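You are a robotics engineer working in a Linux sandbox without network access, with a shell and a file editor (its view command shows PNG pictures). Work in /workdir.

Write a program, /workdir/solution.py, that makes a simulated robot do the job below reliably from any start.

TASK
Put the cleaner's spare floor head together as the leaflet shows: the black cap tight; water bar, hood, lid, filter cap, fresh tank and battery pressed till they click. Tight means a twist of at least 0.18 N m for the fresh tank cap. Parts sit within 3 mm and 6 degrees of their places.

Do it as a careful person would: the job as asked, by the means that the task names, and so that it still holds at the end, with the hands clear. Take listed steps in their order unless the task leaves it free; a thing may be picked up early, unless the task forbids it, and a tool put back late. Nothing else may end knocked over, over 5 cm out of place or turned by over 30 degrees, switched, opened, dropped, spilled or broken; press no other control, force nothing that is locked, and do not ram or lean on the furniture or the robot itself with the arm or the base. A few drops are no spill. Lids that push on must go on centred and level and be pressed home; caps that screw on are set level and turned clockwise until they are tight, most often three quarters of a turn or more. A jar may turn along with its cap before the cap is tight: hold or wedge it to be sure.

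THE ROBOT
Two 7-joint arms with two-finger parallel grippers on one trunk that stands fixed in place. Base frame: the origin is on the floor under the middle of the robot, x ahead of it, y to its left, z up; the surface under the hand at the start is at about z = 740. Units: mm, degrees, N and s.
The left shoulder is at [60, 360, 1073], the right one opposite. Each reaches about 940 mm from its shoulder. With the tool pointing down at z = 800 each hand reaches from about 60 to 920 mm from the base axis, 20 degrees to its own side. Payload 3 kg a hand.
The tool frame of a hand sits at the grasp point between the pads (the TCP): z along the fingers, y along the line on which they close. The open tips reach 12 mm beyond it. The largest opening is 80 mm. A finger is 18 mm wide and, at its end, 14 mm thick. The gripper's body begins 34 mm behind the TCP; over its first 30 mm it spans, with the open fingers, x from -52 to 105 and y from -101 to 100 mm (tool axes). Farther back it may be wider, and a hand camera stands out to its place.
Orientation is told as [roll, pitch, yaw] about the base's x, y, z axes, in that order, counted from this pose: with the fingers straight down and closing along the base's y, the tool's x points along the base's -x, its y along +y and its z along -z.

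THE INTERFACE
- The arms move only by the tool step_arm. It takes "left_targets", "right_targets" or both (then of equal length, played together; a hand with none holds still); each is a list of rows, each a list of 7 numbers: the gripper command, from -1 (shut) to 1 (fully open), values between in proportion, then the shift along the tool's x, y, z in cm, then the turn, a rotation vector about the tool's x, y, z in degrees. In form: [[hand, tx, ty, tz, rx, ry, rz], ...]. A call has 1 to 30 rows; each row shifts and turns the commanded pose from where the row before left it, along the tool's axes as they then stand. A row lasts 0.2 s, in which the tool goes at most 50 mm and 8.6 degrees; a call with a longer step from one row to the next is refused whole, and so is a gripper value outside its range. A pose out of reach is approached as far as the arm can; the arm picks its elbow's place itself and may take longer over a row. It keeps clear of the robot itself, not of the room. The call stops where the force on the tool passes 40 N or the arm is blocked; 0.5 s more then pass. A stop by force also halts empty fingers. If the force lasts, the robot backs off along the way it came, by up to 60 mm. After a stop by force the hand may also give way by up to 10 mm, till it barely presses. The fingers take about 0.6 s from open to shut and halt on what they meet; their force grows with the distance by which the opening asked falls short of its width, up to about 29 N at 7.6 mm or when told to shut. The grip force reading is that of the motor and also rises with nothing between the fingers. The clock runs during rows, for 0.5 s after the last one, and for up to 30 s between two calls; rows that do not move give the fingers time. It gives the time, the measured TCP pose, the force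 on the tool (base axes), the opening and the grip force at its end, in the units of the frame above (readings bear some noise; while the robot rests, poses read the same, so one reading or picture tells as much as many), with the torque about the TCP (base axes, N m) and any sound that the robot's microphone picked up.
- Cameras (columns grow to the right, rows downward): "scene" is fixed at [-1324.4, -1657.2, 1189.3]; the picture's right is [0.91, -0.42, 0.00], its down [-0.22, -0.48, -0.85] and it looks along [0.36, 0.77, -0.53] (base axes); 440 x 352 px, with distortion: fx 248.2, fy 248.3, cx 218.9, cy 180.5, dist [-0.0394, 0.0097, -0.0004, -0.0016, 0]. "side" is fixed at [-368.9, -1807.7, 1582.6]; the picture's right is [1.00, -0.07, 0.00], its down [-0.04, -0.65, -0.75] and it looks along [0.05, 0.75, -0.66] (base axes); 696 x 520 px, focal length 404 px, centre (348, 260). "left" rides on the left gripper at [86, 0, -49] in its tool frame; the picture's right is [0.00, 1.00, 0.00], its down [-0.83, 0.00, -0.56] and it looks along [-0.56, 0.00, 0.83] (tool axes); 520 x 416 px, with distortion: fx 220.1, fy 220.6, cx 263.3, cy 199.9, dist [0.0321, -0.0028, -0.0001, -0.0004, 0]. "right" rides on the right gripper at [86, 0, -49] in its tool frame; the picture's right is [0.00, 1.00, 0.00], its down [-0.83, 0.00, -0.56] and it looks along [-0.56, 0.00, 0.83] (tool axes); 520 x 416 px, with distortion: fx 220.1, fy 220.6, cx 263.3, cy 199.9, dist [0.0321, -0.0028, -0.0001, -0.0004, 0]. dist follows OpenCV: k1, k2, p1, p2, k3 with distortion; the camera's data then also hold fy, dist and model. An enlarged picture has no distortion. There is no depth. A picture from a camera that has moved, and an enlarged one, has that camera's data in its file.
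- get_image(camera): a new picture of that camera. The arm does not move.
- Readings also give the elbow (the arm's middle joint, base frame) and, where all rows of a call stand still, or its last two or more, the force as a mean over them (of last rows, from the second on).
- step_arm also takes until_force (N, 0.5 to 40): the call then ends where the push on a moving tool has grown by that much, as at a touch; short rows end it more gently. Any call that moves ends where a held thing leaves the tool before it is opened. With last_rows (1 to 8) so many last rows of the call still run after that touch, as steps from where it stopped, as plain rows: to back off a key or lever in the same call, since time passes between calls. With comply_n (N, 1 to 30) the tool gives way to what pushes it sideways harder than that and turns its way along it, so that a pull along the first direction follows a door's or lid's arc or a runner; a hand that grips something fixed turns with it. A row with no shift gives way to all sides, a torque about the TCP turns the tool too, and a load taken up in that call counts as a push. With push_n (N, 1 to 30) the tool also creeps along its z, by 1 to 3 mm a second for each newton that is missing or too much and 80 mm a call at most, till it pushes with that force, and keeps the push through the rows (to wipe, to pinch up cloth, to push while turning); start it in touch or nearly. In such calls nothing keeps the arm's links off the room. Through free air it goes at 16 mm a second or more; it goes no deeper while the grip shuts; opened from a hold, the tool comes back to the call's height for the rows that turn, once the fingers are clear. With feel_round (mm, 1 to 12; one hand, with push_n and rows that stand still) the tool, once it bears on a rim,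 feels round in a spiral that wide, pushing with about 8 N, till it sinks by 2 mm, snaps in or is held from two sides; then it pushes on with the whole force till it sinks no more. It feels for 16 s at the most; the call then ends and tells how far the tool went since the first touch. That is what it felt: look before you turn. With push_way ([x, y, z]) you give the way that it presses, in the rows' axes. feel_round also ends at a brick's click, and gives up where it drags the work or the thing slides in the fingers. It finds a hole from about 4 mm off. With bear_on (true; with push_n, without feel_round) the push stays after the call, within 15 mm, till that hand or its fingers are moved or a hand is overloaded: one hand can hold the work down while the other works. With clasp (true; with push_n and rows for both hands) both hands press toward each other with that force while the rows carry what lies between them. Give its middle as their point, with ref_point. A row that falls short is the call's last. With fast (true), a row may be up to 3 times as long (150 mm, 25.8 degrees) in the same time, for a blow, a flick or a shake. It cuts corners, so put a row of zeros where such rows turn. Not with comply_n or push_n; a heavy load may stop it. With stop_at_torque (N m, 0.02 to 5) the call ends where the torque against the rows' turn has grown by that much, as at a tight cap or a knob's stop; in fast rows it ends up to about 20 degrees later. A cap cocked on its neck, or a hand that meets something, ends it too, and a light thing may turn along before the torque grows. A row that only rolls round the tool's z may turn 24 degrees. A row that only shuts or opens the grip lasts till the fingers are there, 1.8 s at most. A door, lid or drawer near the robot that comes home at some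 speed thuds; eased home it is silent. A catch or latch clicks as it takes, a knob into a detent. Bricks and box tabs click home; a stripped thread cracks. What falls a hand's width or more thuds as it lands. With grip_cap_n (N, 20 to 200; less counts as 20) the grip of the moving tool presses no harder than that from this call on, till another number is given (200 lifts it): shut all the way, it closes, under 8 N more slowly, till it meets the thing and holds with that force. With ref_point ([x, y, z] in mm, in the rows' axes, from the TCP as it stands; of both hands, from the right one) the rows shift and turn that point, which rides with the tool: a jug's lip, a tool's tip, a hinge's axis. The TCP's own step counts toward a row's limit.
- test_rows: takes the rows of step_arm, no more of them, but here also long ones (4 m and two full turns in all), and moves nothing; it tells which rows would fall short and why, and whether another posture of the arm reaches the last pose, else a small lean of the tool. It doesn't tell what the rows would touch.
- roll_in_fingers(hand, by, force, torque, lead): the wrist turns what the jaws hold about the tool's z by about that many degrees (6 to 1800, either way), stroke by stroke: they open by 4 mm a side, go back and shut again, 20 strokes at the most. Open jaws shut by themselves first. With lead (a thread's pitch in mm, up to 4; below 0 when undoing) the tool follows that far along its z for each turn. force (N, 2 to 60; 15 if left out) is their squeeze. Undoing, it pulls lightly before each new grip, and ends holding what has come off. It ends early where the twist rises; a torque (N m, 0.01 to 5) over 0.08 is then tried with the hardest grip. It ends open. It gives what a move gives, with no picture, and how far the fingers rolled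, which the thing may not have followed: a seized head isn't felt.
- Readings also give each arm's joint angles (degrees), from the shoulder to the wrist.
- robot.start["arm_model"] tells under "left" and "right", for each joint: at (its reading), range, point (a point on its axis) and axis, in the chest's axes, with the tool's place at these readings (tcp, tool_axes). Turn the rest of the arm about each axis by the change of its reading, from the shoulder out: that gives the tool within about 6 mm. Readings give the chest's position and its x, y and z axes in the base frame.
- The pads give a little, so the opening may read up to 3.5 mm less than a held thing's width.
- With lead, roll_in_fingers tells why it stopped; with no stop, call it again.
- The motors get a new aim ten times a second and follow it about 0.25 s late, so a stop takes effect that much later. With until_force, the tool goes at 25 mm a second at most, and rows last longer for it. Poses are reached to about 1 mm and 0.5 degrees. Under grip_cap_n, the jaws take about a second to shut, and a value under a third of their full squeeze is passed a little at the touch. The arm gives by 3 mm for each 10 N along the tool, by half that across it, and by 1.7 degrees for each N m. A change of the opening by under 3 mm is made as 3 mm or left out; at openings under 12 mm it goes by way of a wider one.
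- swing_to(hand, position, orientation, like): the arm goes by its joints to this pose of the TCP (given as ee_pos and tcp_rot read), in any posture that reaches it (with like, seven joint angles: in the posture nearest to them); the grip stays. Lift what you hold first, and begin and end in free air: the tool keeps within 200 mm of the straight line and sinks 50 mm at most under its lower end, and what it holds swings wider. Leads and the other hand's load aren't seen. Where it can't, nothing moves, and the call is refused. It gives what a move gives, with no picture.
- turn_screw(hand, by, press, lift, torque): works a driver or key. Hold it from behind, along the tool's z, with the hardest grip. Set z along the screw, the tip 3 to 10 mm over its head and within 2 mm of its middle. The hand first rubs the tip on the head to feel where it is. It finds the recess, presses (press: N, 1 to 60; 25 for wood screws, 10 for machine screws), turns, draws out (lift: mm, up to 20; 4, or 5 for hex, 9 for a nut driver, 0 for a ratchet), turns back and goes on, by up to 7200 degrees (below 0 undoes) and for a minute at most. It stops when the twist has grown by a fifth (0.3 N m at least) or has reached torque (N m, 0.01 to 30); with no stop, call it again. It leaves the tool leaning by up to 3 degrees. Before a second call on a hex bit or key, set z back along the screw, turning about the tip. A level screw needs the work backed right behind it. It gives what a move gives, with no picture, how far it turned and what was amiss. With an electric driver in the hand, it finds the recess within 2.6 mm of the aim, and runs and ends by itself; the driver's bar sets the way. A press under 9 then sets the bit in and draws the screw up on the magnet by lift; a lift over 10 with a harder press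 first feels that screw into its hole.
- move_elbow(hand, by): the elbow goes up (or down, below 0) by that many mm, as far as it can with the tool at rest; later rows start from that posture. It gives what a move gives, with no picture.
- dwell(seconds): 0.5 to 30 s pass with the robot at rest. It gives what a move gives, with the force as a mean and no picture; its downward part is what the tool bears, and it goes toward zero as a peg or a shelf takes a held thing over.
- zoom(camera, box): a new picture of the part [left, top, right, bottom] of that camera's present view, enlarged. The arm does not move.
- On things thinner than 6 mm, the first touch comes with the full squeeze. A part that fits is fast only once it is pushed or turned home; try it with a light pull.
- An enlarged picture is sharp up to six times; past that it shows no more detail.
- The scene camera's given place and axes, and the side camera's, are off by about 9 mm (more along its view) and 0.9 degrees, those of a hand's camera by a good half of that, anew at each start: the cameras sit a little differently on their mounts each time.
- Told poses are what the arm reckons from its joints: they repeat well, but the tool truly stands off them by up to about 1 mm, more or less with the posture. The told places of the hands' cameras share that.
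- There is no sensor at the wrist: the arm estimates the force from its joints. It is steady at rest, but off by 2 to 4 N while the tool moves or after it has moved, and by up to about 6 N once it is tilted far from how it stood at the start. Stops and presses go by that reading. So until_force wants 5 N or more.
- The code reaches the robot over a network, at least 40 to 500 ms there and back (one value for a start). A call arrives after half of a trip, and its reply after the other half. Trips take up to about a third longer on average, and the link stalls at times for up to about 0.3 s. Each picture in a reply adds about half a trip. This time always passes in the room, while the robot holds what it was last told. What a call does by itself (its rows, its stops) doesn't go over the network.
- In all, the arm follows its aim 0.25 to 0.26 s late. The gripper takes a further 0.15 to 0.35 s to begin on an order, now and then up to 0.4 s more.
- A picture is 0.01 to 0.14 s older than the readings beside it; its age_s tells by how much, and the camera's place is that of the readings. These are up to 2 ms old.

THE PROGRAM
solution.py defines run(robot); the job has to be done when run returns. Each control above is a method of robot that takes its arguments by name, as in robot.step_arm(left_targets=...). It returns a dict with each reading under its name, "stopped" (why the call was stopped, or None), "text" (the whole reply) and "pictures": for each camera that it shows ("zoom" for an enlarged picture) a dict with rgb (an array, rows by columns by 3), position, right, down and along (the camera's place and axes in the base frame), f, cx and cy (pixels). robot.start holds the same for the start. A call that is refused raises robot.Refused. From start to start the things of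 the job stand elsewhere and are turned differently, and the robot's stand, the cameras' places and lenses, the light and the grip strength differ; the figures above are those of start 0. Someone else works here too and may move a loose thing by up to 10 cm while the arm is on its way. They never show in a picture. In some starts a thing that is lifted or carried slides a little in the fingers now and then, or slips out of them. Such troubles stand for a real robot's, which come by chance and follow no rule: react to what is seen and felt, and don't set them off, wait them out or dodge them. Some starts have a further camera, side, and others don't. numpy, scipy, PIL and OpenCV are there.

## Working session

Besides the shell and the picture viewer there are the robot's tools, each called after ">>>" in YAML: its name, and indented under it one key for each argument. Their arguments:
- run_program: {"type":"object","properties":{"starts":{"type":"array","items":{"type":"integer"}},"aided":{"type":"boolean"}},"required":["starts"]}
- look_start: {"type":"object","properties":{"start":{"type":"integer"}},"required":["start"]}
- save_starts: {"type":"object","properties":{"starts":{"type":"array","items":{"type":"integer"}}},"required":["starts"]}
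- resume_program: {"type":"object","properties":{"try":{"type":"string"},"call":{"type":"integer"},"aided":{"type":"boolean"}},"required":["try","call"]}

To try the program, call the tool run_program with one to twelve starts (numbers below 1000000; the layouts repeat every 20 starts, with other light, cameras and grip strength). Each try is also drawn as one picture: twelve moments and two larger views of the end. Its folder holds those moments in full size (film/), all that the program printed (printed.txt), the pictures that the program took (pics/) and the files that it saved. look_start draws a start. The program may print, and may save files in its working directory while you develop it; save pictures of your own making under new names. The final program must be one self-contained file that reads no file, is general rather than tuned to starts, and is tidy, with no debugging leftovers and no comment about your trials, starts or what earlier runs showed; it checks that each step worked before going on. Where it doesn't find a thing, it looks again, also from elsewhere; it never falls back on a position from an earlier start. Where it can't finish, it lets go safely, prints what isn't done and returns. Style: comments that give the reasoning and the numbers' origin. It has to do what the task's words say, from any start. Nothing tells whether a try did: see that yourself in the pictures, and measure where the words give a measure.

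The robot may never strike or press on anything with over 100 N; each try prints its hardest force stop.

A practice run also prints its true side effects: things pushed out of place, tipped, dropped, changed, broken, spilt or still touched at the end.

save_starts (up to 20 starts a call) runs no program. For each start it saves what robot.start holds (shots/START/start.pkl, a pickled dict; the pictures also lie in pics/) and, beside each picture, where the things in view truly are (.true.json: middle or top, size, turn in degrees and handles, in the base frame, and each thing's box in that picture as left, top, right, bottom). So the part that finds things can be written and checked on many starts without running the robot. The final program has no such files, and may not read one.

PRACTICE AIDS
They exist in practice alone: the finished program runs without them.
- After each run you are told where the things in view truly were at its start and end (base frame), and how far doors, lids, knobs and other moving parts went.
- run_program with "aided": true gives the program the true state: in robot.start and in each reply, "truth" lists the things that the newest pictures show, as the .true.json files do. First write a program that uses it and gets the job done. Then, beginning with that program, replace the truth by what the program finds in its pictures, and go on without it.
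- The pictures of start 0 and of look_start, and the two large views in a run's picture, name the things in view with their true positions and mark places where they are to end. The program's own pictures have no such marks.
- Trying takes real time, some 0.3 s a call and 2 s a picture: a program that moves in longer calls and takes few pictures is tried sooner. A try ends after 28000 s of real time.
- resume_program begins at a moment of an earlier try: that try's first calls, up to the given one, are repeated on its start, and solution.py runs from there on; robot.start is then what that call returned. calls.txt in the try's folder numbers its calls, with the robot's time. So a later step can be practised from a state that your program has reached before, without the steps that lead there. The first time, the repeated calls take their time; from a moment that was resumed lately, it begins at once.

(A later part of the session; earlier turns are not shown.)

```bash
              spare=grips((0, 0, 15), 'y', 34.6, ANY_WAY), falls=[ON_SIDE]),
    comb=Kind('comb', 2, grips((0, 0, 24), 'y', 8, gap=6), 10, (5, 7), falls=[ON_SIDE]),
    sieve=Kind('sieve', 0, grips((0, 0, 18), 'y', 32.8), 15, (4.5,),
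               spare=grips((0, 0, 19), 'y', 32.8, ANY_WAY) + grips((0, 0, 12), 'y', 32.8, ANY_WAY, cost=1),
               falls=[turn('x', 79), UPSIDE_DOWN]),
    filter_cap=Kind('filter cap', 0, grips((0, 0, 15), 'y', 49.4), 22, press=((0, 0, 27), 0),
                    spare=grips((0, 0, 17), 'y', 49.4, ANY_WAY) + grips((0, 0, 10), 'y', 49.4, ANY_WAY),
                    falls=[ON_SIDE, UPSIDE_DOWN]),
    # On its flank the tank offers only its neck: its length is more than the jaws span.
    fresh=Kind('fresh tank', 1, grips((0, 0, 58), 'x', 51.4, LEANING), 18, (0, 6), press=((0, 10, 70), 0),
               spare=grips((0, -23, 82), 'y', 33.6, ANY_WAY) + grips((0, 0, 45), 'x', 51.4, ANY_WAY),
               lies=[ON_FLANK, ON_OTHER_FLANK], falls=[ON_SIDE, turn('x', -90)]),
    battery=Kind('battery', 2, grips((0, 0, 45), 'y', 60.2), 14, (17.5,), press=((0, 0, 48), 0),
                 spare=grips((0, 0, 30), 'y', 60.2, ANY_WAY) + grips((0, 0, 30), 'x', 44.2, ANY_WAY),
                 falls=[ON_FLANK, ON_SIDE, UPSIDE_DOWN]),
    lid=Kind('lid', 2, grips((0, 0, 22), 'y', 41.8) + grips((0, 0, 22), 'x', 41.8), 6, press=((0, 0, 27), 22),
             falls=[UPSIDE_DOWN]),
    dirty=Kind('dirty tank', 2, grips((0, 0, 64), 'x', 56, LEANING), 18,
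               spare=grips((0, 0, 50), 'x', 56, ANY_WAY), falls=[ON_FLANK, ON_SIDE]),
    cap=Kind('black cap', 0, grips((0, 0, 15), 'y', 42), 14,
             spare=grips((0, 0, 17), 'y', 42, ANY_WAY) + grips((0, 0, 9), 'y', 42, ANY_WAY), falls=[ON_SIDE, UPSIDE_DOWN]),
    wheel=Kind('wheel', 2, grips((0, 0, 14.5), 'x', 16, gap=9), 14, (4, 7, 10, 13, 16),
               spare=grips((0, 0, 0), 'y', 44, ANY_WAY), falls=[turn('y', -68)]))

# The leaflet's steps: the part, its place in the chassis' frame, and the part that it sits in. The models'
# own frames give what the leaflet asks besides: teeth up, the hood's stripe and the tank's neck to the front.
STEPS = [('wheel', (92, 116, 22.5), None), ('wheel', (-92, 116, 22.5), None),
         ('roller', (68, -102, 25), None), ('roller', (-68, -102, 25), None),
         ('comb', (68, -67, 22), None), ('comb', (-68, -67, 22), None),
         ('bar', (0, -38, 24), None), ('hood', (0, -94.3, 40), None),
         ('dirty', (92, 32, 22), None), ('basket', (92, 32, 26), 'dirty'), ('float', (92, 32, 29.8), 'basket'),
         ('lid', (92, 32, 94), 'dirty'), ('foam', (92, 32, 109), 'lid'), ('filter_cap', (92, 32, 109.5), 'lid'),
         ('fresh', (-92, 32, 22), None), ('sieve', (-92, 9, 94.6), 'fresh'), ('cap', (-92, 9, 103.5), 'fresh'),
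         ('battery', (0, 14, 22), None)]
PITCH = 3.0                 # of the cap's thread; the place above is where the cap rests before it is turned


class Part:
    def __init__(self, key):
        self.key, self.kind, self.model = key, KINDS[key], MODELS[key]
        self.pose = None            # None while its place is not known
        self.seat = None            # its pose in the chassis' frame, once it is fitted
        self.just_found = False     # by a search since the hand last went for it
        self.ruled_out = []         # places where it was taken to be, and was not

    def points(self, every=1):
        return apply(self.pose, self.model.skin[::every])

    @property
    def middle(self):
        return apply(self.pose, self.model.middle)

    def twins(self, place):
        """The poses that come to the same as this one."""
        if self.key in ('wheel', 'roller'):
            level = unit(np.cross(UP, place[:3, 0]))
            place = pose(place[:3, 3], np.c_[place[:3, 0], level, np.cross(place[:3, 0], level)])
        return [place @ pose(rotation=turn('z', yaw)) for yaw in np.linspace(0, 360, self.kind.fold or 24, endpoint=False)]

    def turn_between(self, a, b):
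        """The least turn, as a vector, from pose a to pose b or a twin of it."""
        if self.key in ('wheel', 'roller'):
            return swing(a[:3, 0], b[:3, 0] * np.sign(a[:3, 0] @ b[:3, 0]))
        if self.kind.fold == 0:
            return swing(a[:3, 2], b[:3, 2])
        return min((rotvec(twin[:3, :3] @ a[:3, :3].T) for twin in self.twins(b)), key=norm)

    def tools_for(self, grip):
        """The tool poses for a grip, with the jaws level: they set a slightly rolled part straight."""
        tools = []
        for tool in (twin @ grip.tool for twin in self.twins(self.pose)):
            if abs(tool[2, 1]) < .4:
                level = spin(swing(tool[:3, 1], unit(tool[:3, 1] * [1, 1, 0])))
                tools.append(pose(apply(tool, (0, 0, PADS)), level @ tool[:3, :3]) @ pose((0, 0, -PADS)))
        return tools

    def standing(self, xy, rotation):
        """Its pose when it rests on the table in this orientation."""
        skin = self.model.skin @ rotation.T
        return pose(np.r_[xy - (rotation @ self.model.middle)[:2], TABLE - skin[:, 2].min()], rotation)


@dataclass
class Plan:
    cost: float
    part: Part
    arm: Arm
    grip: Grip
    opening: float
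    pick: np.ndarray        # the tool's poses
    place: np.ndarray


@dataclass
class Load:
    part: Part
    pose: np.ndarray        # in the tool's frame
    width: float
    origin: np.ndarray      # where it was taken from

    def tool_at(self, tool, place):
        """The tool's pose, nearest to the given one, that brings the part to a place."""
        now = tool @ self.pose
        return pose(place[:3, 3], spin(self.part.turn_between(now, place)) @ now[:3, :3]) @ inv(self.pose)


E
cat > 6_job.py <<'E'
# ----------------------------------------------------------------------------------------------- the job

SURVEY = dict(left=[(480, 100), (690, 100), (690, 450), (480, 450)], right=[(480, -250), (690, -250)])
WORK_TOP = (230, -560), (1020, 700)     # all that the arms reach, and room for the leaflet behind it
TALLEST = 92                            # the top of the tallest loose part, over the table
OFF_PLACE, OFF_TURN = 3, 5              # beyond these a part is not in its place; the task allows 3 and 6


class Job:
    def __init__(self, robot):
        self.rig = Rig(robot)
        self.arms = [Arm(self.rig, name) for name in ('left', 'right')]
        counts = [key for key, _, _ in STEPS]
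        self.parts = [Part(key) for key in KINDS for _ in range(counts.count(key) or 1)]
        self.chassis = self.parts[0]
        self.failed = []            # tool poses at which the present step went wrong
        self.ground = None          # outline of where things stood, and so of where there is table

    # ---- what is where

    def cloud(self, but=(), near=None):
        """Points on all known things, or on those within a hand's reach of a place."""
        points = np.concatenate([np.zeros((0, 3))] + [part.points(1 if part.key == 'leaflet' else 3)
                                                      for part in self.parts if part.pose is not None and part not in but])
        return points if near is None else points[norm(points[:, :2] - near[:2], axis=1) < 280]

    def loose(self, key=None):
        return [part for part in self.parts if part.kind.grips and part.seat is None and key in (None, part.key)]

    def fitted(self):
        return [part for part in self.parts if part is self.chassis or part.seat is not None]

    def move_chassis(self, place):
        self.chassis.pose = place
        for part in self.fitted()[1:]:
            part.pose = place @ part.seat

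    # ---- getting about

    def travel(self, arm, goal):
        """Up, over and down, no higher than is needed to pass 20 mm above all that lies by the way."""
        start, way = arm.aim, goal[:2, 3] - arm.aim[:2, 3]
        body = corners(hand_boxes(80)).reshape(-1, 3)
        if arm.load:
            body = np.r_[body, apply(arm.load.pose, arm.load.part.model.skin[::50])]
        height = -np.inf
        if norm(way) > 15 or angle(start, goal) > 10:
            points = self.cloud([arm.load.part] if arm.load else [])
            offsets = points[:, :2] - start[:2, 3]
            aside = norm(offsets - np.clip(offsets @ way / (way @ way + 1e-6), 0, 1)[:, None] * way, axis=1)
            order = np.argsort(aside)
            # On a longer way any loose part may have been put there since it was seen.
            tops = np.maximum.accumulate(np.r_[TABLE + (TALLEST - 10 if norm(way) > 60 else 20), points[order, 2]])
            rolls = range(0, 360, 45) if angle(start, goal) > 30 else [0]
            body = np.concatenate([body @ (end[:3, :3] @ turn('z', roll)).T for end in (start, goal) for roll in rolls])
            height = (tops[np.searchsorted(aside[order], norm(body[:, :2], axis=1) + 15)] + 20 - body[:, 2]).max()
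        over = [lifted(end, height - end[2, 3]) for end in (start, goal) if end[2, 3] < height - 1]
        stopped = arm.go(*over, goal, goal)
        if stopped or distance(arm.pose, goal) > 5 or angle(arm.pose, goal) > 4:
            self.failed.append(goal)
            raise Trouble(stopped or 'the arm does not get there')

    def park(self, arm):
        goal = pose((400, 500 * np.sign(arm.shoulder[1]), 1080), DOWN)      # out to its side, over everything
        if distance(arm.pose, goal) > 20:
            self.travel(arm, goal)

    def make_way_for(self, arm):
        for other in self.arms:
            if other is not arm:
                self.park(other)

    def within_reach(self, arm, tool):
        """A pose for looking, drawn in and up as far as the arm's reach and the things about it demand."""
        back = 15 * unit((arm.shoulder - tool[:3, 3]) * [1, 1, 0])
        points = self.cloud([arm.load.part] if arm.load else [], tool[:3, 3])
        for _ in range(25):
            if clearance(tool, 80, points) < 10:
                tool = shifted(tool, back + 15 * UP)
            elif arm.solve(shifted(tool, -back)) is None:
                tool = shifted(tool, back)
            else:
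                break
        return tool

    # ---- finding things

    def look_down(self, arm, xy, height):
        """A picture from over a point. Leaning the hand by 24 degrees leaves the camera 10 off the vertical."""
        rotation = turn('y', 24) @ DOWN
        arm.opening = arm.opening if arm.load else 80
        self.travel(arm, self.within_reach(arm, pose([*xy, height] - rotation @ MOUNT[:3, 3], rotation)))
        if arm.mount is MOUNT and not arm.calibrate():
            arm.go(arm.aim @ pose(rotation=turn('z', 30)))      # in other light, against another background
            arm.calibrate()
        view = arm.look()
        if arm.load:
            view.blank(apply(arm.pose @ arm.load.pose, arm.load.part.model.skin[::10]))
        return view

    def survey(self, offset=(0, 0)):
        """Pictures of the whole work top, from where the hand still passes over the leaflet."""
        views = []
        for arm in self.arms:
            self.make_way_for(arm)
            views += [self.look_down(arm, np.add(xy, offset), 1110) for xy in SURVEY[arm.name]]
        return views

    @staticmethod
    def match(model, place, views, spread, reach, fine, hiding=None):
        """Fit a model. Gives its pose, the share of edges met, and a score that counts its colours too."""
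        move, met = fit([(model, place)], views, spread, reach, fine, hiding)
        return move @ place, met, met * (colour_match(model, move @ place, views) + .2)

    def best_find(self, part, model, sweep, fallen=False):
        """The likeliest pose of a thing in a sweep, where no other is known to stand, and its score."""
        free = np.ones((2, *sweep.shape), np.uint8)         # on the table, and on the chassis
        built = self.fitted()
        for other in self.parts:
            if other.pose is not None and other is not part and not (part is self.chassis and other in built):
                for layer in free[:1 if other in built else 2]:
                    cv2.fillConvexPoly(layer, cv2.convexHull(sweep.cells(other.points(7))[:, ::-1].copy()), 0)
        for place in part.ruled_out:
            free[:, norm(sweep.xy - place[:2], axis=2) < 12] = 0
        floor = TABLE + {'chassis': 8, 'leaflet': 0}.get(part.key, TRAY - 1)
        # The leaflet faces the robot; half a turn of a twofold part shows all that there is to see.
        upright = (-140, -40) if part.key == 'leaflet' else (0, {0: 0, 1: 360, 2: 180}[part.kind.fold])
        rests = [LEVEL, *part.kind.lies, *(part.kind.falls if fallen else ())]
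        ways = [(rest, level) for rest in rests for level in ((0, 1) if fallen else (0,))]
        scans = [sweep.scan(model, rest, TABLE + 22 if level else floor, upright if rest is LEVEL else (0, 360))
                 for rest, level in ways]
        scores = np.array([score * (free[1] > free[0] if level else free[0]) for (score, _), (_, level) in zip(scans, ways)])
        finds, top = [(0, None)], scores.max()
        for _ in range(6 if fallen else 3):
            way, i, j = np.unravel_index(scores.argmax(), scores.shape)
            score, place = scores[way, i, j], scans[way][1](i, j)
            if score <= max(.6 * top, 0):
                break
            scores[way, max(i - 4, 0):i + 5, max(j - 4, 0):j + 5] = 0
            tilt, yaw = 6 if fallen else 1.5, min(10, 300 / norm(model.size))
            # Only its stripe tells the hood's front from its back.
            for guess in [place, place @ pose(rotation=turn('z', 180))][:2 if part.key == 'hood' else 1]:
                found, _, quality = self.match(model, guess, sweep.views, (3, 3, 2, tilt, tilt, yaw), 8, .6)
                # Things mostly stand as they are fitted, and some look much the same upside down.
                finds.append((quality * score ** .5 * (1 if ways[way][0] is LEVEL else .87), found))
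        return max(finds, key=lambda find: find[0])

    def find_all(self, parts, fallen=False, offset=(0, 0)):
        sweep = Sweep(self.survey(offset), *WORK_TOP)
        for part in parts:
            part.pose = None
        for part in parts:
            score, part.pose = self.best_find(part, part.model, sweep, fallen)
            part.score = score  #DEV
        say('found', *[f'{p.key}:{p.score:.2f}' for p in parts])  #DEV
        for view in sweep.views: debug('survey', view, [(p.model, p.pose) for p in parts if p.pose is not None])  #DEV

    def sweep_round(self, arm, place):
        """Three nearer pictures about a place. A thing may have been moved by 100 mm, or have rolled."""
        self.make_way_for(arm)
        views = [self.look_down(arm, place[:2] + offset, 1030) for offset in ((-10, -70), (90, 0), (-10, 70))]
        return Sweep(views, place[:2] - 240, place[:2] + 240)

    def find_again(self, arm, part, fallen=False):
        """Look for a part about where it last was; failing that, everywhere and lying any way."""
        sweep = self.sweep_round(arm, part.middle)
        score, part.pose = self.best_find(part, part.model, sweep, fallen)
        if score < .15 and not fallen:          # chance likenesses score up to about 0.1
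            score, part.pose = self.best_find(part, part.model, sweep, True)
        say(' again', part.key, round(score, 2), part.pose is not None and show(part.pose))  #DEV
        for view in sweep.views[:2] * (part.pose is not None): debug('again', view, [(part.model, part.pose)])  #DEV
        if score < .15:
            self.find_all([part], True, (-40, 50))
        part.just_found = True

    def find_chassis_again(self, arm):
        built = [solid.at(part.seat[:3, 3], part.seat[:3, :3]) for part in self.fitted()[1:] for solid in part.model.solids]
        sweep = self.sweep_round(arm, self.chassis.middle)
        score, place = self.best_find(self.chassis, Model(self.chassis.model.solids + built, 1.5), sweep)
        say(' chassis again', round(score, 2), show(inv(self.chassis.pose) @ place))  #DEV
        if score < .1:
            raise Trouble('the chassis is not to be seen')
        self.move_chassis(place)

    def look_over(self, arm, part, near, unlike=None):
        """A close picture of a part, with the hand 75 mm over it and turned as near as may be to a pose.
        A long part goes across the picture, so that both its ends show."""
        spot = np.r_[part.middle[:2], max(part.points(10)[:, 2].max() + 75, TABLE + TALLEST + 20)]
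        yaws = np.arange(0, 360, 30) + np.degrees(np.arctan2(-near[0, 1], near[1, 1]))
        if part.model.size[0] > 99:
            yaws = np.degrees(np.arctan2(part.pose[1, 0], part.pose[0, 0])) + np.array([90, -90, 60, -60, 120, -120])
        tools = [pose(spot, turn('z', yaw) @ DOWN) for yaw in yaws]
        tools = [tool for tool in tools if unlike is None or angle(tool, unlike) > 75]
        points = self.cloud((), spot)
        options = [(angle(tool, near) / 100 + 3 * abs(tool[:3, 0] @ part.pose[:3, 0]) * (part.model.size[0] > 99), tool)
                   for tool in tools if clearance(tool, 80, points) > 5]
        tool = self.easiest(arm, options, 0)[1]
        arm.opening = 80
        self.travel(arm, self.within_reach(arm, min(tools, key=lambda t: angle(t, near))) if tool is None else tool)
        return arm.look(np.r_[part.points(20), part.middle + (CORNERS - .5) * [110, 110, 0]])

    def sight(self, arm, part, near):
        """Make sure of a part just before it is taken, for it may have been moved."""
        model, believed, just_found, part.just_found = part.model, part.pose, part.just_found, False
        views, hiding = [self.look_over(arm, part, near)], self.cloud([part], part.middle)
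        place, met, score = self.match(model, believed, views, (3, 3, 1, 1, 1, 3), 8, .3, hiding)
        if part.key == 'hood':
            other, _, better = self.match(model, place @ pose(rotation=turn('z', 180)), views, (2, 2, 1, 1, 1, 1), 6, .3, hiding)
            if better > 1.1 * score and met > .36:
                part.pose = other
                raise Trouble('it lies the other way round')
        # Pushed along its length a part still meets most edges, but its colour is missing at one end.
        long = model.size.argmax()
        along, end = model.skin[:, long], min(20, model.size[long] / 5)
        ends = [colour_match(model, place, views, region) for region in (along < along.min() + end, along > along.max() - end)]
        whole = model.size[long] < 70 or min(ends) > .4 * colour_match(model, place, views)
        say(' seen', show(inv(believed) @ place), round(met, 2), round(score, 2), np.round(ends, 2))  #DEV
        debug('pick ' + part.key, views[0], [(model, place)])  #DEV
        if met > .36 and score > .17 and whole and distance(place, believed) < 5:
            part.pose = place
        elif not just_found or met < .28:
            if just_found:
                part.ruled_out.append(part.middle)
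            self.find_again(arm, part)
            raise Trouble('it is not where it was')

    def sight_chassis(self, view, about, but=None):
        """Correct the chassis' pose by all of the assembly that shows. Gives the share met and the shift."""
        hiding, things = self.cloud((), about), [(part.model, part.pose) for part in self.fitted()]
        move, met = fit(things, [view], (2, 2, .7, .2, .2, 1), 6, .2, hiding, pose(about))
        self.move_chassis(move @ self.chassis.pose)
        debug('assembly', view, [(p.model, p.pose) for p in self.fitted()], hiding)  #DEV
        return met, norm(apply(move, about) - about)

    # ---- planning

    def easiest(self, arm, options, headroom):
        """Of (cost, tool pose) options, the cheapest once the arm's strain is added: a long reach, and a
        wrist near the end of its roll. It has to reach so much higher too."""
        best = np.inf, None
        for cost, tool in sorted(options, key=lambda option: option[0]):
            if cost >= best[0]:
                break
            joints = arm.solve(tool)
            if joints is not None and arm.solve(lifted(tool, headroom), joints) is not None:
                cost += (max(0, norm(tool[:2, 3] - arm.shoulder[:2]) - 550) / 150) ** 2
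                cost += ((joints[6] - arm.limits[6].mean()) / 160) ** 4
                cost += 15 * sum(norm(tool[:2, 3] - bad[:2, 3]) < 30 and angle(tool, bad) < 12 for bad in self.failed)
                best = min(best, (cost, tool), key=lambda option: option[0])
        return best

    @staticmethod
    def with_room(options, opening, points):
        """The options at which the hand fits and leans by 63 degrees at most; the tighter, the dearer."""
        rated = [(cost, tool, clearance(tool, opening, points)) for cost, tool in options if tool[2, 2] < -.45]
        return [(cost + 12 / room, tool) for cost, tool, room in rated if room > .5]

    def plan(self, part, goals, choice, ignoring=()):
        """The best way to take a part to one of some (cost, pose) goals in one grip, or None."""
        here, there = (self.cloud([part, *ignoring], place[:3, 3]) for place in (part.pose, goals[0][1]))
        plans = []
        for grip in choice[::1 if part.kind.fold == 1 else 2]:      # a twin stands for the hand turned round
            tools = [(0, tool) for tool in part.tools_for(grip) if tool[2, 2] < -.45]
            if not tools or gap_to_points(grip.tool, grip.width + 7, part.model.skin[::3]) < .5:
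                continue
            places = self.with_room([(cost, goal @ grip.tool) for cost, goal in goals], grip.width + 6, there)
            for gap in (grip.gap, 3.5) if places else ():
                opening = min(80, grip.width + 2 * gap)
                picks = self.with_room(tools, opening, here)
                for arm in self.arms if picks else ():
                    (a, pick), (b, place) = self.easiest(arm, picks, 90), self.easiest(arm, places, part.kind.mouth + 40)
                    if np.isfinite(a + b):
                        plans.append(Plan(a + b + grip.cost + grip.gap - gap, part, arm, grip, opening, pick, place))
        return min(plans, key=lambda plan: plan.cost, default=None)

    def plan_fitting(self, part, seat, ignoring=()):
        kind = part.kind
        goals = [(.3 * (drop - kind.drops[0]), lifted(twin, drop))
                 for drop in kind.drops for twin in part.twins(self.chassis.pose @ seat)]
        # Stood up from a leaning grip, only the tank goes straight into its seat: the others' are too cramped.
        return self.plan(part, goals, kind.grips, ignoring) or (
            self.plan(part, goals, kind.spare, ignoring) if kind.lies else None)

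    def free_spots(self, part, sweep):
        """Some places, well apart, where the table or a tray is bare and flat enough to set a part on."""
        radius = norm(part.model.size[:2]) / 2
        inside = np.zeros(sweep.shape, np.uint8)
        cv2.fillConvexPoly(inside, cv2.convexHull(sweep.cells(self.ground)[:, ::-1].copy()), 1)
        room = cKDTree(self.cloud([part])[::5, :2]).query(sweep.xy)[0] - radius
        span = int(2 * min(radius, 60) / sweep.CELL) + 3
        rough = cv2.dilate(cv2.blur(abs(sweep.layer(1, 'edge')).astype(np.float32), (3, 3)), np.ones((span, span)))
        cost = 10 * rough + 20 / np.clip(room, 1, 80) + norm(sweep.xy - self.chassis.middle[:2], axis=2) / 400
        cost[(inside == 0) | (room < 10)] = np.inf
        for _ in range(6):
            if np.isfinite(cost.min()):
                spot = sweep.xy[np.unravel_index(cost.argmin(), cost.shape)]
                cost[norm(sweep.xy - spot, axis=2) < 90] = np.inf
                yield spot

    def plans_aside(self, part, sweep, rest=LEVEL):
        for spot in self.free_spots(part, sweep):
            goals = [(0, lifted(part.standing(spot, turn('z', yaw) @ rest), TRAY + 1)) for yaw in range(0, 360, 30)]
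            plan = self.plan(part, goals, part.kind.grips) or self.plan(part, goals, part.kind.spare)
            if plan:
                yield plan

    def plan_help(self, part, seat):
        """For a part that no one grip brings to its seat: stand it up or hand it over by way of a free
        spot; else move a neighbour out of the way; else turn it half way up."""
        sweep, lying = Sweep(self.survey(), *WORK_TOP), part.pose
        for plan in self.plans_aside(part, sweep):
            part.pose = plan.place @ inv(plan.grip.tool)
            onward, part.pose = self.plan_fitting(part, seat), lying
            if onward:
                return plan
        others = [other for other in self.loose() if other is not part and other.pose is not None]
        for other in sorted(others, key=lambda other: norm(other.middle - part.middle))[:5]:
            if self.plan_fitting(part, seat, [other]):
                for plan in self.plans_aside(other, sweep):
                    if norm(plan.place[:3, 3] - part.middle) > 150:
                        return plan
        halfway = [rest for rest in (*part.kind.lies, *part.kind.falls) if rest[2, 2] > lying[2, 2] + .5]
        return next((plan for rest in halfway for plan in self.plans_aside(part, sweep, rest)), None)

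    # ---- taking and setting down

    def pick(self, plan):
        arm, part, grip = plan.arm, plan.part, plan.grip
        say(part.key, arm.name, 'cost', round(plan.cost, 1), 'pick', show(plan.pick @ pose(rotation=DOWN)), 'open', plan.opening, 'room', round(clearance(plan.pick, plan.opening, self.cloud([part])), 1), round(clearance(plan.place, grip.width + 6, self.cloud([part])), 1))  #DEV
        self.make_way_for(arm)
        self.sight(arm, part, plan.pick)
        goal = min(part.tools_for(grip), key=lambda tool: angle(tool, plan.pick), default=plan.pick)
        arm.opening = plan.opening
        self.travel(arm, lifted(goal, 55))
        if arm.lower(goal) > 4:
            arm.rise(40)
            self.failed.append(goal)
            self.find_again(arm, part)
            if len(self.failed) > 1:
                self.find_all([other for other in self.loose() if other is not part])
            raise Trouble('the hand met something on its way down')
        # The foam is only nipped, so that it stays round. The pads give, so a width reads about 1 mm short.
        arm.grip(grip.width - 7 if part.key == 'foam' else 0)
        if arm.read('finger_force') < 1 or abs(arm.read('grip_width') + 1 - grip.width) > (9 if part.key == 'foam' else 4):
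            arm.grip(plan.opening)
            arm.rise(60)
            self.failed.append(goal)
            self.find_again(arm, part)
            raise Trouble('the jaws did not close on it')
        # The jaws centre and straighten the part; along the pads it stays where it was.
        offset = (inv(arm.pose) @ goal)[:3, 3] * [1, 0, 1]
        arm.load = Load(part, pose(offset) @ inv(grip.tool), grip.width, goal @ inv(grip.tool))
        arm.rise(30)

    def let_go(self, arm):
        load, arm.load = arm.load, None
        load.part.pose = arm.pose @ load.pose
        arm.grip(load.width + 7)
        arm.rise(45)

    def set_down(self, arm, goal):
        """Set the load down at a tool pose; the table may be a tray's thickness lower."""
        self.travel(arm, lifted(goal, 30))
        arm.lower(lifted(goal, -TRAY - 2))
        self.let_go(arm)

    def weigh_grip(self, arm, view, about):
        """Measure how the part lies in the fingers. It can slide and swing only along the pads."""
        load, tool = arm.load, arm.pose
        part, hiding = load.part, self.cloud([load.part], about)

        def measure(guess, spread, reach):
            move, met = fit([(part.model, guess)], [view], spread, reach, .2, hiding, tool)
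            return move @ guess, met
        close = (2, .4, 1.5, 1, 3, 1), 7
        place, met = measure(tool @ load.pose, *close)
        slid, better = measure(measure(tool @ load.pose, (6, .4, 6, 1, 9, 1), 20)[0], *close)
        say(' held', show(inv(tool) @ place @ inv(load.pose)), round(met, 2), 'wide', show(inv(tool) @ slid @ inv(load.pose))[[0, 2, 4]], round(better, 2))  #DEV
        if better > met + .08:
            place, met = slid, better
        debug('hover ' + part.key, view, [(part.model, place)])  #DEV
        if met < .3:
            raise Trouble('it does not show in the fingers as it should')
        part.pose, load.pose = place, inv(tool) @ place

    def line_up(self, arm, seat, holder, drop):
        """Bring the load over its seat. Both are measured in one picture, so the errors of arm and camera
        cancel. Gives the tool's pose for letting go, and leaves the part 3 mm over the seat's mouth."""
        load, searched = arm.load, False
        part, entry = load.part, max(load.part.kind.mouth - drop, 0)
        goal = load.tool_at(arm.aim, lifted(self.chassis.pose @ seat, drop))
        for _ in range(5):
            tool, about = arm.pose, (self.chassis.pose @ seat)[:3, 3]
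            part.pose = tool @ load.pose
            view = arm.look(np.r_[part.points(20), about + (CORNERS - .5) * [110, 110, 0]])
            self.weigh_grip(arm, view, about)
            met, shift = self.sight_chassis(view, about)
            place = self.chassis.pose @ seat
            say(' seat', np.round(place[:3, 3] - about, 1), round(met, 2))  #DEV
            if (met < .33 or shift > 4.5) and not searched:
                searched = True
                self.find_chassis_again(arm)
                self.travel(arm, lifted(load.tool_at(goal, lifted(self.chassis.pose @ seat, drop)), entry + 18))
                continue
            if holder:          # it has about a mm of play in its own seat
                move, met = fit([(holder.model, holder.pose)], [view], (.6, .6, .3, .3, .3, .5), 3, .2, self.cloud((), about))
                say(' holder', np.round((move @ place - place)[:3, 3], 1), round(met, 2))  #DEV
                place = move @ place if met > .4 else place
            goal = load.tool_at(tool, lifted(place, drop))
            if norm((goal - tool)[:2, 3]) < 4 and angle(goal, tool) < 4:
                break
            arm.go(lifted(goal, entry + 18), step=10)
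        points = self.cloud([part], about)
        extra = next((dz for dz in (0, 2, 4) if clearance(lifted(goal, dz), load.width + 6, points) > .3), None)
        if extra is None:
            raise Trouble('it has slid so far that the hand has no room')
        arm.go(lifted(goal, entry + 6), lifted(goal, max(entry + 3, extra)), step=10)
        return lifted(goal, extra)

    def push(self, arm, clicks):
        """Press straight down, harder step by step, until the count of clicks is reached. Catches take up
        to about 25 N. Under load the arm also strains sideways, so each step eases that off."""
        down = (-arm.pose[2, :3]).tolist()
        for force in (13, 20, 26, 30, 30):
            if self.rig.clicks < clicks:
                ease = .8 * GIVE_ACROSS * arm.read('force') * [1, 1, 0] @ arm.aim[:3, :3]
                arm.send([[*ease, 0, 0, 0]] + [STILL] * 5, push_n=force, push_way=down)
        if self.rig.clicks < clicks:        # the reading may run a few N high
            arm.go(*[lifted(arm.aim, -5 * GIVE_ALONG)] * 4)
        arm.go(lifted(arm.pose, -.5))
        return self.rig.clicks >= clicks

    def press(self, arm, part, clicks):
        """Press a part that lies in its seat with the fingertips."""
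        point, opening = part.kind.press
        spot = apply(part.pose, point) + 12 * UP        # the tips reach 12 mm beyond the TCP
        tools = [(0, pose(spot, turn('z', yaw) @ DOWN)) for yaw in range(0, 360, 10)]
        options = self.with_room(tools, opening, self.cloud([part], spot))
        for arm in sorted(self.arms, key=lambda other: other is not arm):
            tool = self.easiest(arm, options, 40)[1]
            if tool is not None:
                self.make_way_for(arm)
                arm.opening = opening
                self.travel(arm, lifted(tool, part.kind.mouth + 12))
                arm.grip(opening)
                arm.lower(lifted(tool, -3))
                home = self.push(arm, clicks) and abs(arm.pose[2, 3] - spot[2]) < OFF_PLACE + 1
                say(' pressed', round(arm.pose[2, 3] - spot[2], 1), home)  #DEV
                arm.rise(35)
                return home
        return False

    def insert(self, plan, seat, holder, clicks):
        """Put the load in its seat and let go. Tells whether it has clicked home."""
        arm, kind = plan.arm, plan.part.kind
        drop = (plan.place @ inv(plan.grip.tool))[2, 3] - (self.chassis.pose @ seat)[2, 3]
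        hover = max(kind.mouth - drop, 0) + 18
        # In a plain grip a part is pressed as it is held, which keeps it level.
        pressed = kind.press and drop < 1 and plan.place[2, 2] < -.8
        self.travel(arm, lifted(plan.place, hover))
        for attempt in range(3):
            goal = self.line_up(arm, seat, holder, drop)
            short = arm.lower(goal)
            say(' short', round(short, 1), 'off', np.round((arm.pose - goal)[:2, 3], 1), 'drop', round(drop, 1))  #DEV
            # A catch begins to hold back up to 8 mm before home.
            allowed = max(9 - drop, 2.5) if kind.press else 2.5
            if attempt and short > allowed and arm.pose[2, 2] < -.97:
                arm.send([STILL] * 3, push_n=9, feel_round=3)
                arm.go(arm.pose)
                short = arm.pose[2, 3] - goal[2, 3]
                say(' felt', round(short, 1), 'off', np.round((arm.pose - goal)[:2, 3], 1))  #DEV
            clicked = bool(pressed) and short < allowed and self.push(arm, clicks)
            say(' pushed', round(arm.pose[2, 3] - goal[2, 3], 1), clicked) if pressed else 0  #DEV
            if clicked or arm.pose[2, 3] - goal[2, 3] < (2.5 if pressed else allowed):
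                self.let_go(arm)
                return clicked
            arm.go(lifted(arm.pose, hover - short), step=5)
        self.failed.append(plan.place)
        raise Trouble('it does not go in')

    # ---- proving

    def inspect(self, arm, part, seat, both_ways=False):
        """Tell whether a part sits in its place, and leave its pose as measured. It is fitted once as held
        by its seat and once as free; a second view, from another side, settles any doubt."""
        views, first = [], None
        for _ in range(2):
            part.pose = self.chassis.pose @ seat
            about = part.pose[:3, 3]
            views.append(self.look_over(arm, part, arm.aim, first))
            first = arm.aim
            self.sight_chassis(views[-1], about)
            due, hiding = self.chassis.pose @ seat, self.cloud([part], about)
            place, met, score = self.match(part.model, due, views, (.7, .7, 3, 2, 2, 2), 8, .2, hiding)
            free = self.match(part.model, lifted(due, 4), views, (5, 5, 6, 7, 7, 4), 18, .4, hiding)[0]
            free, better, _ = self.match(part.model, free, views, (1.5, 1.5, 1.5, 2, 2, 2), 6, .2, hiding)
            say(' check', show(inv(due) @ place), round(met, 2), round(score, 2), 'free', show(inv(due) @ free), round(better, 2))  #DEV
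            if better > met + .05:
                place, met = free, better
            debug('check ' + part.key, views[-1], [(part.model, place)])  #DEV
            part.pose, part.just_found = place, met > .36
            sits = met > .36 and distance(place, due) < OFF_PLACE and norm(part.turn_between(place, due)) < OFF_TURN
            if sits and not both_ways:
                break
        return sits

    def screw_on(self, arm, cap):
        """Turn the cap clockwise, stroke by stroke, until it bears well over the 0.18 N m asked.
        The hand turns about the cap's measured axis, since a push from the side would unlatch the tank."""
        spot = apply(cap.pose, cap.kind.grips[0].tool[:3, 3])
        points, choices = self.cloud([cap], spot), []
        for stroke in (120, 60, 30):
            for yaw in range(0, 360, 15):
                tools = [pose(spot, turn('z', yaw - by) @ DOWN) for by in range(0, stroke + 1, 15)]
                room = min(clearance(lifted(tool, -2 * PITCH), 52, points) for tool in tools)
                joints = arm.solve(tools[0]) if room > 2 else None
                # Near the end of the wrist's roll the robot swings its elbow, which shakes the hand.
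                strain = np.inf if joints is None else abs(joints[6] + arm.roll_sign * stroke / 2 - arm.limits[6].mean())
                if strain + stroke / 2 < 135:
                    choices.append((strain / 60 + 12 / room + 240 / stroke, stroke, tools[0]))
        if not choices:
            raise Unfinished('there is no room to turn the black cap')
        _, stroke, start = min(choices, key=lambda choice: choice[0])
        arm.opening, turned, borne = 52, 0, []
        self.travel(arm, lifted(start, 30))
        arm.lower(start)
        for _ in range(1400 // stroke):         # the thread has about two turns
            arm.go(*[lifted(start, -PITCH * turned / 360)] * 2)
            idle = arm.read('torque')[2]
            arm.grip(0)
            if abs(arm.read('grip_width') - 41) > 4:
                break
            # The hand follows the thread, and a mm more (3 N) to keep the cap in it.
            rows = stroke // 7.5
            stopped = arm.send([[0, 0, (PITCH * stroke / 360 + 1) / rows, 0, 0, 7.5]] * int(rows), stop_at_torque=.3)
            # The reading errs by up to 0.15 N m after a move, so 0.45 is aimed at, in two readings running.
            twists = [arm.read('torque')[2] - idle]
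            while (stopped or twists[0] > .25) and len(twists) < 9 and np.mean(twists[-2:]) < .45:
                arm.send([[0, 0, 0, 0, 0, 3.5], STILL, STILL])
                twists.append(arm.read('torque')[2] - idle)
            turned += angle(arm.pose, start)
            held = arm.read('torque')[2]
            arm.grip(52)
            borne.append((held - arm.read('torque')[2] + np.mean(twists[-2:])) / 2)
            say(' turned', round(turned), np.round(twists, 2), round(borne[-1], 2), 'clicks', self.rig.clicks)  #DEV
            if borne[-1] > .38 or len(borne) > 2 and min(borne[-3:]) > .26:
                arm.rise(45)
                return turned
        arm.grip(52)
        arm.rise(45)
        raise Trouble('the cap does not come tight')

    # ---- the steps

    def attempt(self, key, seat, holder, clicks):
        """One go at a step, from wherever things now are. Gives the part if it ends fitted."""
        for part in self.loose(key):
            if part.pose is None:
                self.find_all([part], True, (30, -50))
        parts = [part for part in self.loose(key) if part.pose is not None]
        # A part that has already been brought to the chassis comes first.
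        there = [part for part in parts if norm(part.middle - apply(self.chassis.pose, seat[:3, 3])) < 80]
        plans = [plan for plan in (self.plan_fitting(part, seat) for part in there or parts) if plan]
        if not plans:
            plan = next((plan for plan in (self.plan_help(part, seat) for part in there or parts) if plan), None)
            if not plan:
                self.find_all(self.loose(), True, (-40, 50))
                raise Trouble('no grip is found for it')
            self.pick(plan)
            self.set_down(plan.arm, plan.place)
            return None
        plan = min(plans, key=lambda plan: plan.cost)
        arm, part = plan.arm, plan.part
        self.pick(plan)
        try:
            clicked = self.insert(plan, seat, holder, clicks)
        except Dropped:
            if norm((arm.pose @ arm.load.pose - self.chassis.pose @ seat)[:2, 3]) > 10:
                raise
            self.let_go(arm)        # it fell straight into its seat, or onto it
            clicked = False
        part.pose = self.chassis.pose @ seat
        if part.kind.press and (clicked or self.press(arm, part, clicks)):
            return part
        if not self.inspect(arm, part, seat, both_ways=key == 'cap'):
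            if not part.just_found:
                self.find_again(arm, part, fallen=True)
            raise Trouble('it does not sit in its place')
        if part.kind.press and not self.press(arm, part, clicks):
            raise Trouble('it does not click')
        if key == 'cap':
            seat[2, 3] -= PITCH * self.screw_on(arm, part) / 360
        return part

    def recover(self):
        """Empty the hands after some trouble: set a held part back, and look for a lost one."""
        for arm in self.arms:
            if arm.load:
                try:
                    arm.rise(5)
                    self.set_down(arm, arm.load.tool_at(arm.aim, arm.load.origin))
                except Dropped:
                    part = arm.load.part
                    self.let_go(arm)
                    self.find_again(arm, part, fallen=True)

    def do_step(self, key, place, inside):
        holder = next((part for part in self.parts if part.key == inside), None)
        clicks, self.failed, reason = self.rig.clicks + bool(KINDS[key].press), [], 'it needs too many grips'
        for _ in range(10):
            seat = pose(place)
            try:
                self.recover()
                part = self.attempt(key, seat, holder, clicks)
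            except Trouble as trouble:
                part, reason = None, str(trouble)
                say('TROUBLE', key, reason[:100])  #DEV
            if part:
                part.seat, part.pose = seat, self.chassis.pose @ seat
                if self.rig.clicks < clicks and holder and holder.kind.press:       # its holder was heard to let go
                    self.press(self.arms[0], holder, clicks)
                return
        raise Unfinished(reason)

    def begin(self):
        self.find_all(self.parts)
        if self.chassis.pose is None:
            self.find_all(self.parts, offset=(-40, 50))
        if self.chassis.pose is None:
            raise Unfinished('the chassis is not found')
        self.ground = np.array([part.middle for part in self.loose() + [self.chassis] if part.pose is not None])

    def withdraw(self):
        """Set down whatever is held, and take both hands well clear."""
        for arm in self.arms:
            if arm.load:
                try:
                    self.set_down(arm, arm.load.tool_at(arm.aim, arm.load.origin))
                except Trouble:
                    load, arm.load = arm.load, None
                    arm.lower(lifted(arm.pose, TABLE + 20 - arm.pose[2, 3]))
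                    arm.load = load
                    self.let_go(arm)
        for arm in sorted(self.arms, key=lambda arm: -arm.pose[2, 3]):
            try:
                self.park(arm)
            except Trouble:
                arm.rise(100)


def run(robot):
    robot = attach(robot)  #DEV
    job, done = Job(robot), 0
    done = restore(job)  #DEV
    try:
        if not done:  #DEV
          job.begin()  #DEV
        job.begin()  #FINAL
        for step in STEPS:  #FINAL
        for step in STEPS[max(done, 0):]:  #DEV
            done = max(done, 0); keep(job, done)  #DEV
            job.do_step(*step)
            done += 1
        say('ALL DONE', job.rig.now['time_s'], 'clicks', job.rig.clicks)  #DEV
    except (Unfinished, Trouble, robot.Refused) as reason:
        say('GAVE UP', reason)  #DEV
        print(f'Stopped: {reason}. Not fitted: ' + ', '.join(KINDS[key].name for key, _, _ in STEPS[done:]) + '.')
    finally: robot.save()  #DEV
    job.withdraw()
E
cd /workdir && cat > dev/hooks.py <<'E'
"""practice hooks, put before the program in the practice build only"""
import sys,pickle,time,glob; sys.path.insert(0,'/workdir/dev')
import numpy as np,cv2
np.set_printoptions(suppress=True,precision=2,linewidth=220)
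from rec import Rec
G={}; S=dict(rb=None,n=0,t0=time.time(),resume=None)
def attach(robot):
    S['rb']=Rec(robot,0); return S['rb']
def say(*a): print(*a,file=S['rb'].file if S['rb'] else sys.stdout,flush=True); (S['rb'] and str(a[0]).startswith(('TROUBLE','ALL DONE')) and print(*a))
def show(T): return np.round(np.r_[T[:3,3],G['rotvec'](T[:3,:3])],1)
def draw(v,items,hiding=None):
    im=(255*(v.rgb[:,:,::-1]/255.)**.6).astype(np.uint8).copy(); cover=None if hiding is None else v.cover(hiding)
    for m,T in items:
        i=v.visible_edges(m,T,cover)
        for u in np.round(v.project(G['apply'](T,m.edge[i]))).astype(int): im[u[1],max(u[0]-1,0):u[0]+1]=(0,0,255)
    return im
def debug(tag,v,items,hiding=None):
    rb=S['rb']
    if not rb: return
    im=draw(v,items,hiding); cv2.putText(im,f"{S['n']} #{rb.n} {tag}",(3,14),0,.5,(255,255,255),1); cv2.imwrite(f"ov_{S['n']:03d}.jpg",im); S['n']+=1
    for r in rb.log:
        if r['pic']['rgb'] is v.rgb: r.setdefault('fits',[]).append((tag,v.pose,v.cast,[(next((k for k in G['MODELS'] if G['MODELS'][k] is m),'?'),T) for m,T in items]))
def keep(J,done):
    rb=S['rb']
    pickle.dump(dict(now={k:v for k,v in J.rig.now.items() if k!='pictures'},pictures={k:p for k,p in rb.start['pictures'].items() if k in('left','right')},parts=[{k:v for k,v in vars(p).items() if k not in('kind','model')} for p in J.parts],arms=[(a.mount,a.cast,a.opening,a.aim) for a in J.arms],n=rb.n,done=done,ground=J.ground,clicks=J.rig.clicks),open(f'state_{done}.pkl','wb'))
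    print(f"[step {done} at call {rb.n}, {time.time()-S['t0']:.0f} s]",file=rb.file)
def load(path): return pickle.load(open(glob.glob('/workdir/runs/'+path)[0],'rb'))
def put(J,D):
    for p,d in zip(J.parts,D['parts']): vars(p).update(d)
    for a,x in zip(J.arms,D['arms']): a.mount,a.cast,a.opening,a.aim=x
    J.ground=D['ground']; J.rig.clicks=D['clicks']
def resume(path):
    D=load(path); S['resume']=D
def restore(J):
    D=S['resume']
    if not D: return 0
    put(J,D); return D['done'] or -1
_attach=attach
def attach(robot):
    rb=_attach(robot); D=S['resume']
    if D: rb.start={**D['now'],**rb.start,'pictures':D['pictures']}; rb.start.pop('heard',None); rb.state.update(D['now']); rb.n=D['n']
    return rb
E
cat > build.py <<'E'
"""python3 build.py dev [RUN/state_N.pkl] | final"""
import sys,glob,re
L=''.join(open(f).read() for f in sorted(glob.glob('/workdir/src/[0-9]_*.py'))).split('\n')
dev='\n'.join(l for l in L if not l.endswith('#FINAL'))
head="import sys; sys.path.insert(0,'/workdir/dev')\nimport hooks\nfrom hooks import attach,say,show,debug,keep,restore\n"
tail="\nhooks.G.update(globals())\n"
open('/workdir/dev/sol.py','w').write(head+dev+tail)
if sys.argv[1]=='final': open('/workdir/solution.py','w').write('\n'.join(re.sub(r'\s*#FINAL$','',l) for l in L if not l.endswith('#DEV')))
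elif sys.argv[1]=='dev': open('/workdir/solution.py','w').write(head+dev+tail+(f"hooks.resume({sys.argv[2]!r})\n" if len(sys.argv)>2 else '')+(open(sys.argv[3]).read() if len(sys.argv)>3 else ''))
E
python3 build.py dev && cat > dev/t_new.py <<'E'
import sys,time,pickle,glob; sys.path.insert(0,'/workdir/dev')
from sol import *
import hooks
SEG,DD=pickle.load(open('/workdir/dev/cal_finger.pkl','rb')); GT=pickle.load(open('/workdir/dev/gt.pkl','rb'))
class FakeRobot: pass
def job_for(n):
    r=FakeRobot(); r.start=pickle.load(open(f'/workdir/shots/{n%20}/start.pkl','rb')); return Job(r)
def views_of(n):
    V=[]
    for r in pickle.load(open(glob.glob(f'/workdir/runs/00[89]_start{n}')[0]+'/recs.pkl','rb')):
        if r['tag'][0]=='s':
            tool=pose(r['pos'],turn('xyz',r['rot'])@DOWN); v=View(r['pic'],tool@MOUNT@DD[n,r['hand']])
            for b in hand_boxes(80)[:9]+[-1,1]: v.blank(apply(tool,np.clip(corners(b),[-99,-75,-45],[99,75,99])))
            v.cast=v.colour_cast(); V.append(v)
    return V
if __name__=='__main__':
  OUT={}
  for n in eval(sys.argv[1]):
    J=job_for(n); V=views_of(n); J.survey=lambda offset=0:V; t=time.time(); hooks.S['rb']=None
    import io,contextlib
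    with contextlib.redirect_stdout(io.StringIO()): J.begin()
    t1=time.time()-t; out=[]
    for p in J.parts:
        e=min([distance(G,p.pose) for g,G in GT[n] if g=={'filter_cap':'vent'}.get(p.key,p.key)]+[99])
        if (4<e and p.key!='leaflet') or p.score<.16: out.append(f'{p.key} e{e:.0f} s{p.score:.2f}')
    OUT[n]=[p.pose for p in J.parts]; t=time.time()
    for key,place,inside in STEPS:
        seat=pose(place); P=[x for x in (J.plan_fitting(p,seat) for p in J.loose(key)) if x]
        if not P: out.append('NOPLAN '+key); p=J.loose(key)[0]
        else:
            pl=min(P,key=lambda x:x.cost); p=pl.part
            if pl.cost>11: out.append(f'{key}:{pl.arm.name[0]}{pl.cost:.0f}')
        p.seat=seat; p.pose=J.chassis.pose@seat
    print(n,f'{t1:.0f}s {time.time()-t:.0f}s',*out,sep=' | ',flush=True)
  pickle.dump(OUT,open(f'/workdir/dev/found_{n}.pkl','wb'))
E
export OMP_NUM_THREADS=1; (python3 dev/t_new.py "range(100,108)" > /tmp/a.txt 2>&1 &) ; python3 dev/t_new.py "[108,109,111,113,115,116,117,119]" > /tmp/b.txt 2>&1; sleep 20; cat /tmp/a.txt /tmp/b.txt
```

```text
100 | 19s 7s | chassis e4 s0.27 | fresh e99 s0.36 | battery e99 s0.31 | dirty e2 s0.15 | cap e99 s0.40 | NOPLAN wheel | NOPLAN fresh
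101 | 17s 7s | fresh e99 s0.38 | battery e99 s0.35 | cap e99 s0.32
102 | 17s 6s | bar e99 s0.67 | fresh e99 s0.36 | battery e99 s0.34 | cap e99 s0.44 | NOPLAN wheel | NOPLAN wheel | NOPLAN roller
103 | 18s 5s | fresh e99 s0.30 | battery e99 s0.35 | cap e99 s0.43 | NOPLAN roller
104 | 19s 6s | chassis e4 s0.32 | fresh e99 s0.34 | battery e99 s0.33 | cap e99 s0.41 | NOPLAN wheel | NOPLAN fresh
105 | 18s 7s | chassis e4 s0.30 | fresh e99 s0.30 | battery e99 s0.33 | cap e99 s0.27 | NOPLAN roller
106 | 18s 7s | bar e99 s0.53 | fresh e99 s0.38 | battery e99 s0.30 | cap e99 s0.42
107 | 17s 6s | fresh e99 s0.29 | battery e99 s0.26 | cap e99 s0.44 | NOPLAN wheel
108 | 17s 7s | comb e11 s0.19 | comb e12 s0.07 | fresh e99 s0.33 | battery e99 s0.34 | dirty e1 s0.14 | cap e99 s0.33 | NOPLAN wheel | NOPLAN comb
109 | 16s 7s | fresh e99 s0.34 | battery e99 s0.31 | cap e99 s0.34 | NOPLAN roller
111 | 17s 6s | fresh e99 s0.35 | battery e99 s0.27 | cap e99 s0.27 | wheel e0 s0.15 | NOPLAN wheel | NOPLAN roller
113 | 17s 7s | chassis e4 s0.34 | comb e4 s0.23 | fresh e99 s0.31 | battery e99 s0.31 | cap e99 s0.33 | NOPLAN wheel
115 | 19s 6s | fresh e99 s0.34 | battery e99 s0.28 | cap e99 s0.35 | NOPLAN roller | NOPLAN fresh
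116 | 18s 7s | fresh e99 s0.32 | battery e99 s0.34 | cap e99 s0.40
117 | 18s 7s | fresh e99 s0.28 | battery e99 s0.26 | dirty e2 s0.14 | cap e99 s0.28 | NOPLAN roller | NOPLAN fresh
119 | 17s 7s | bar e99 s0.43 | comb e5 s0.27 | fresh e99 s0.36 | battery e99 s0.34 | cap e99 s0.27 | NOPLAN battery
```

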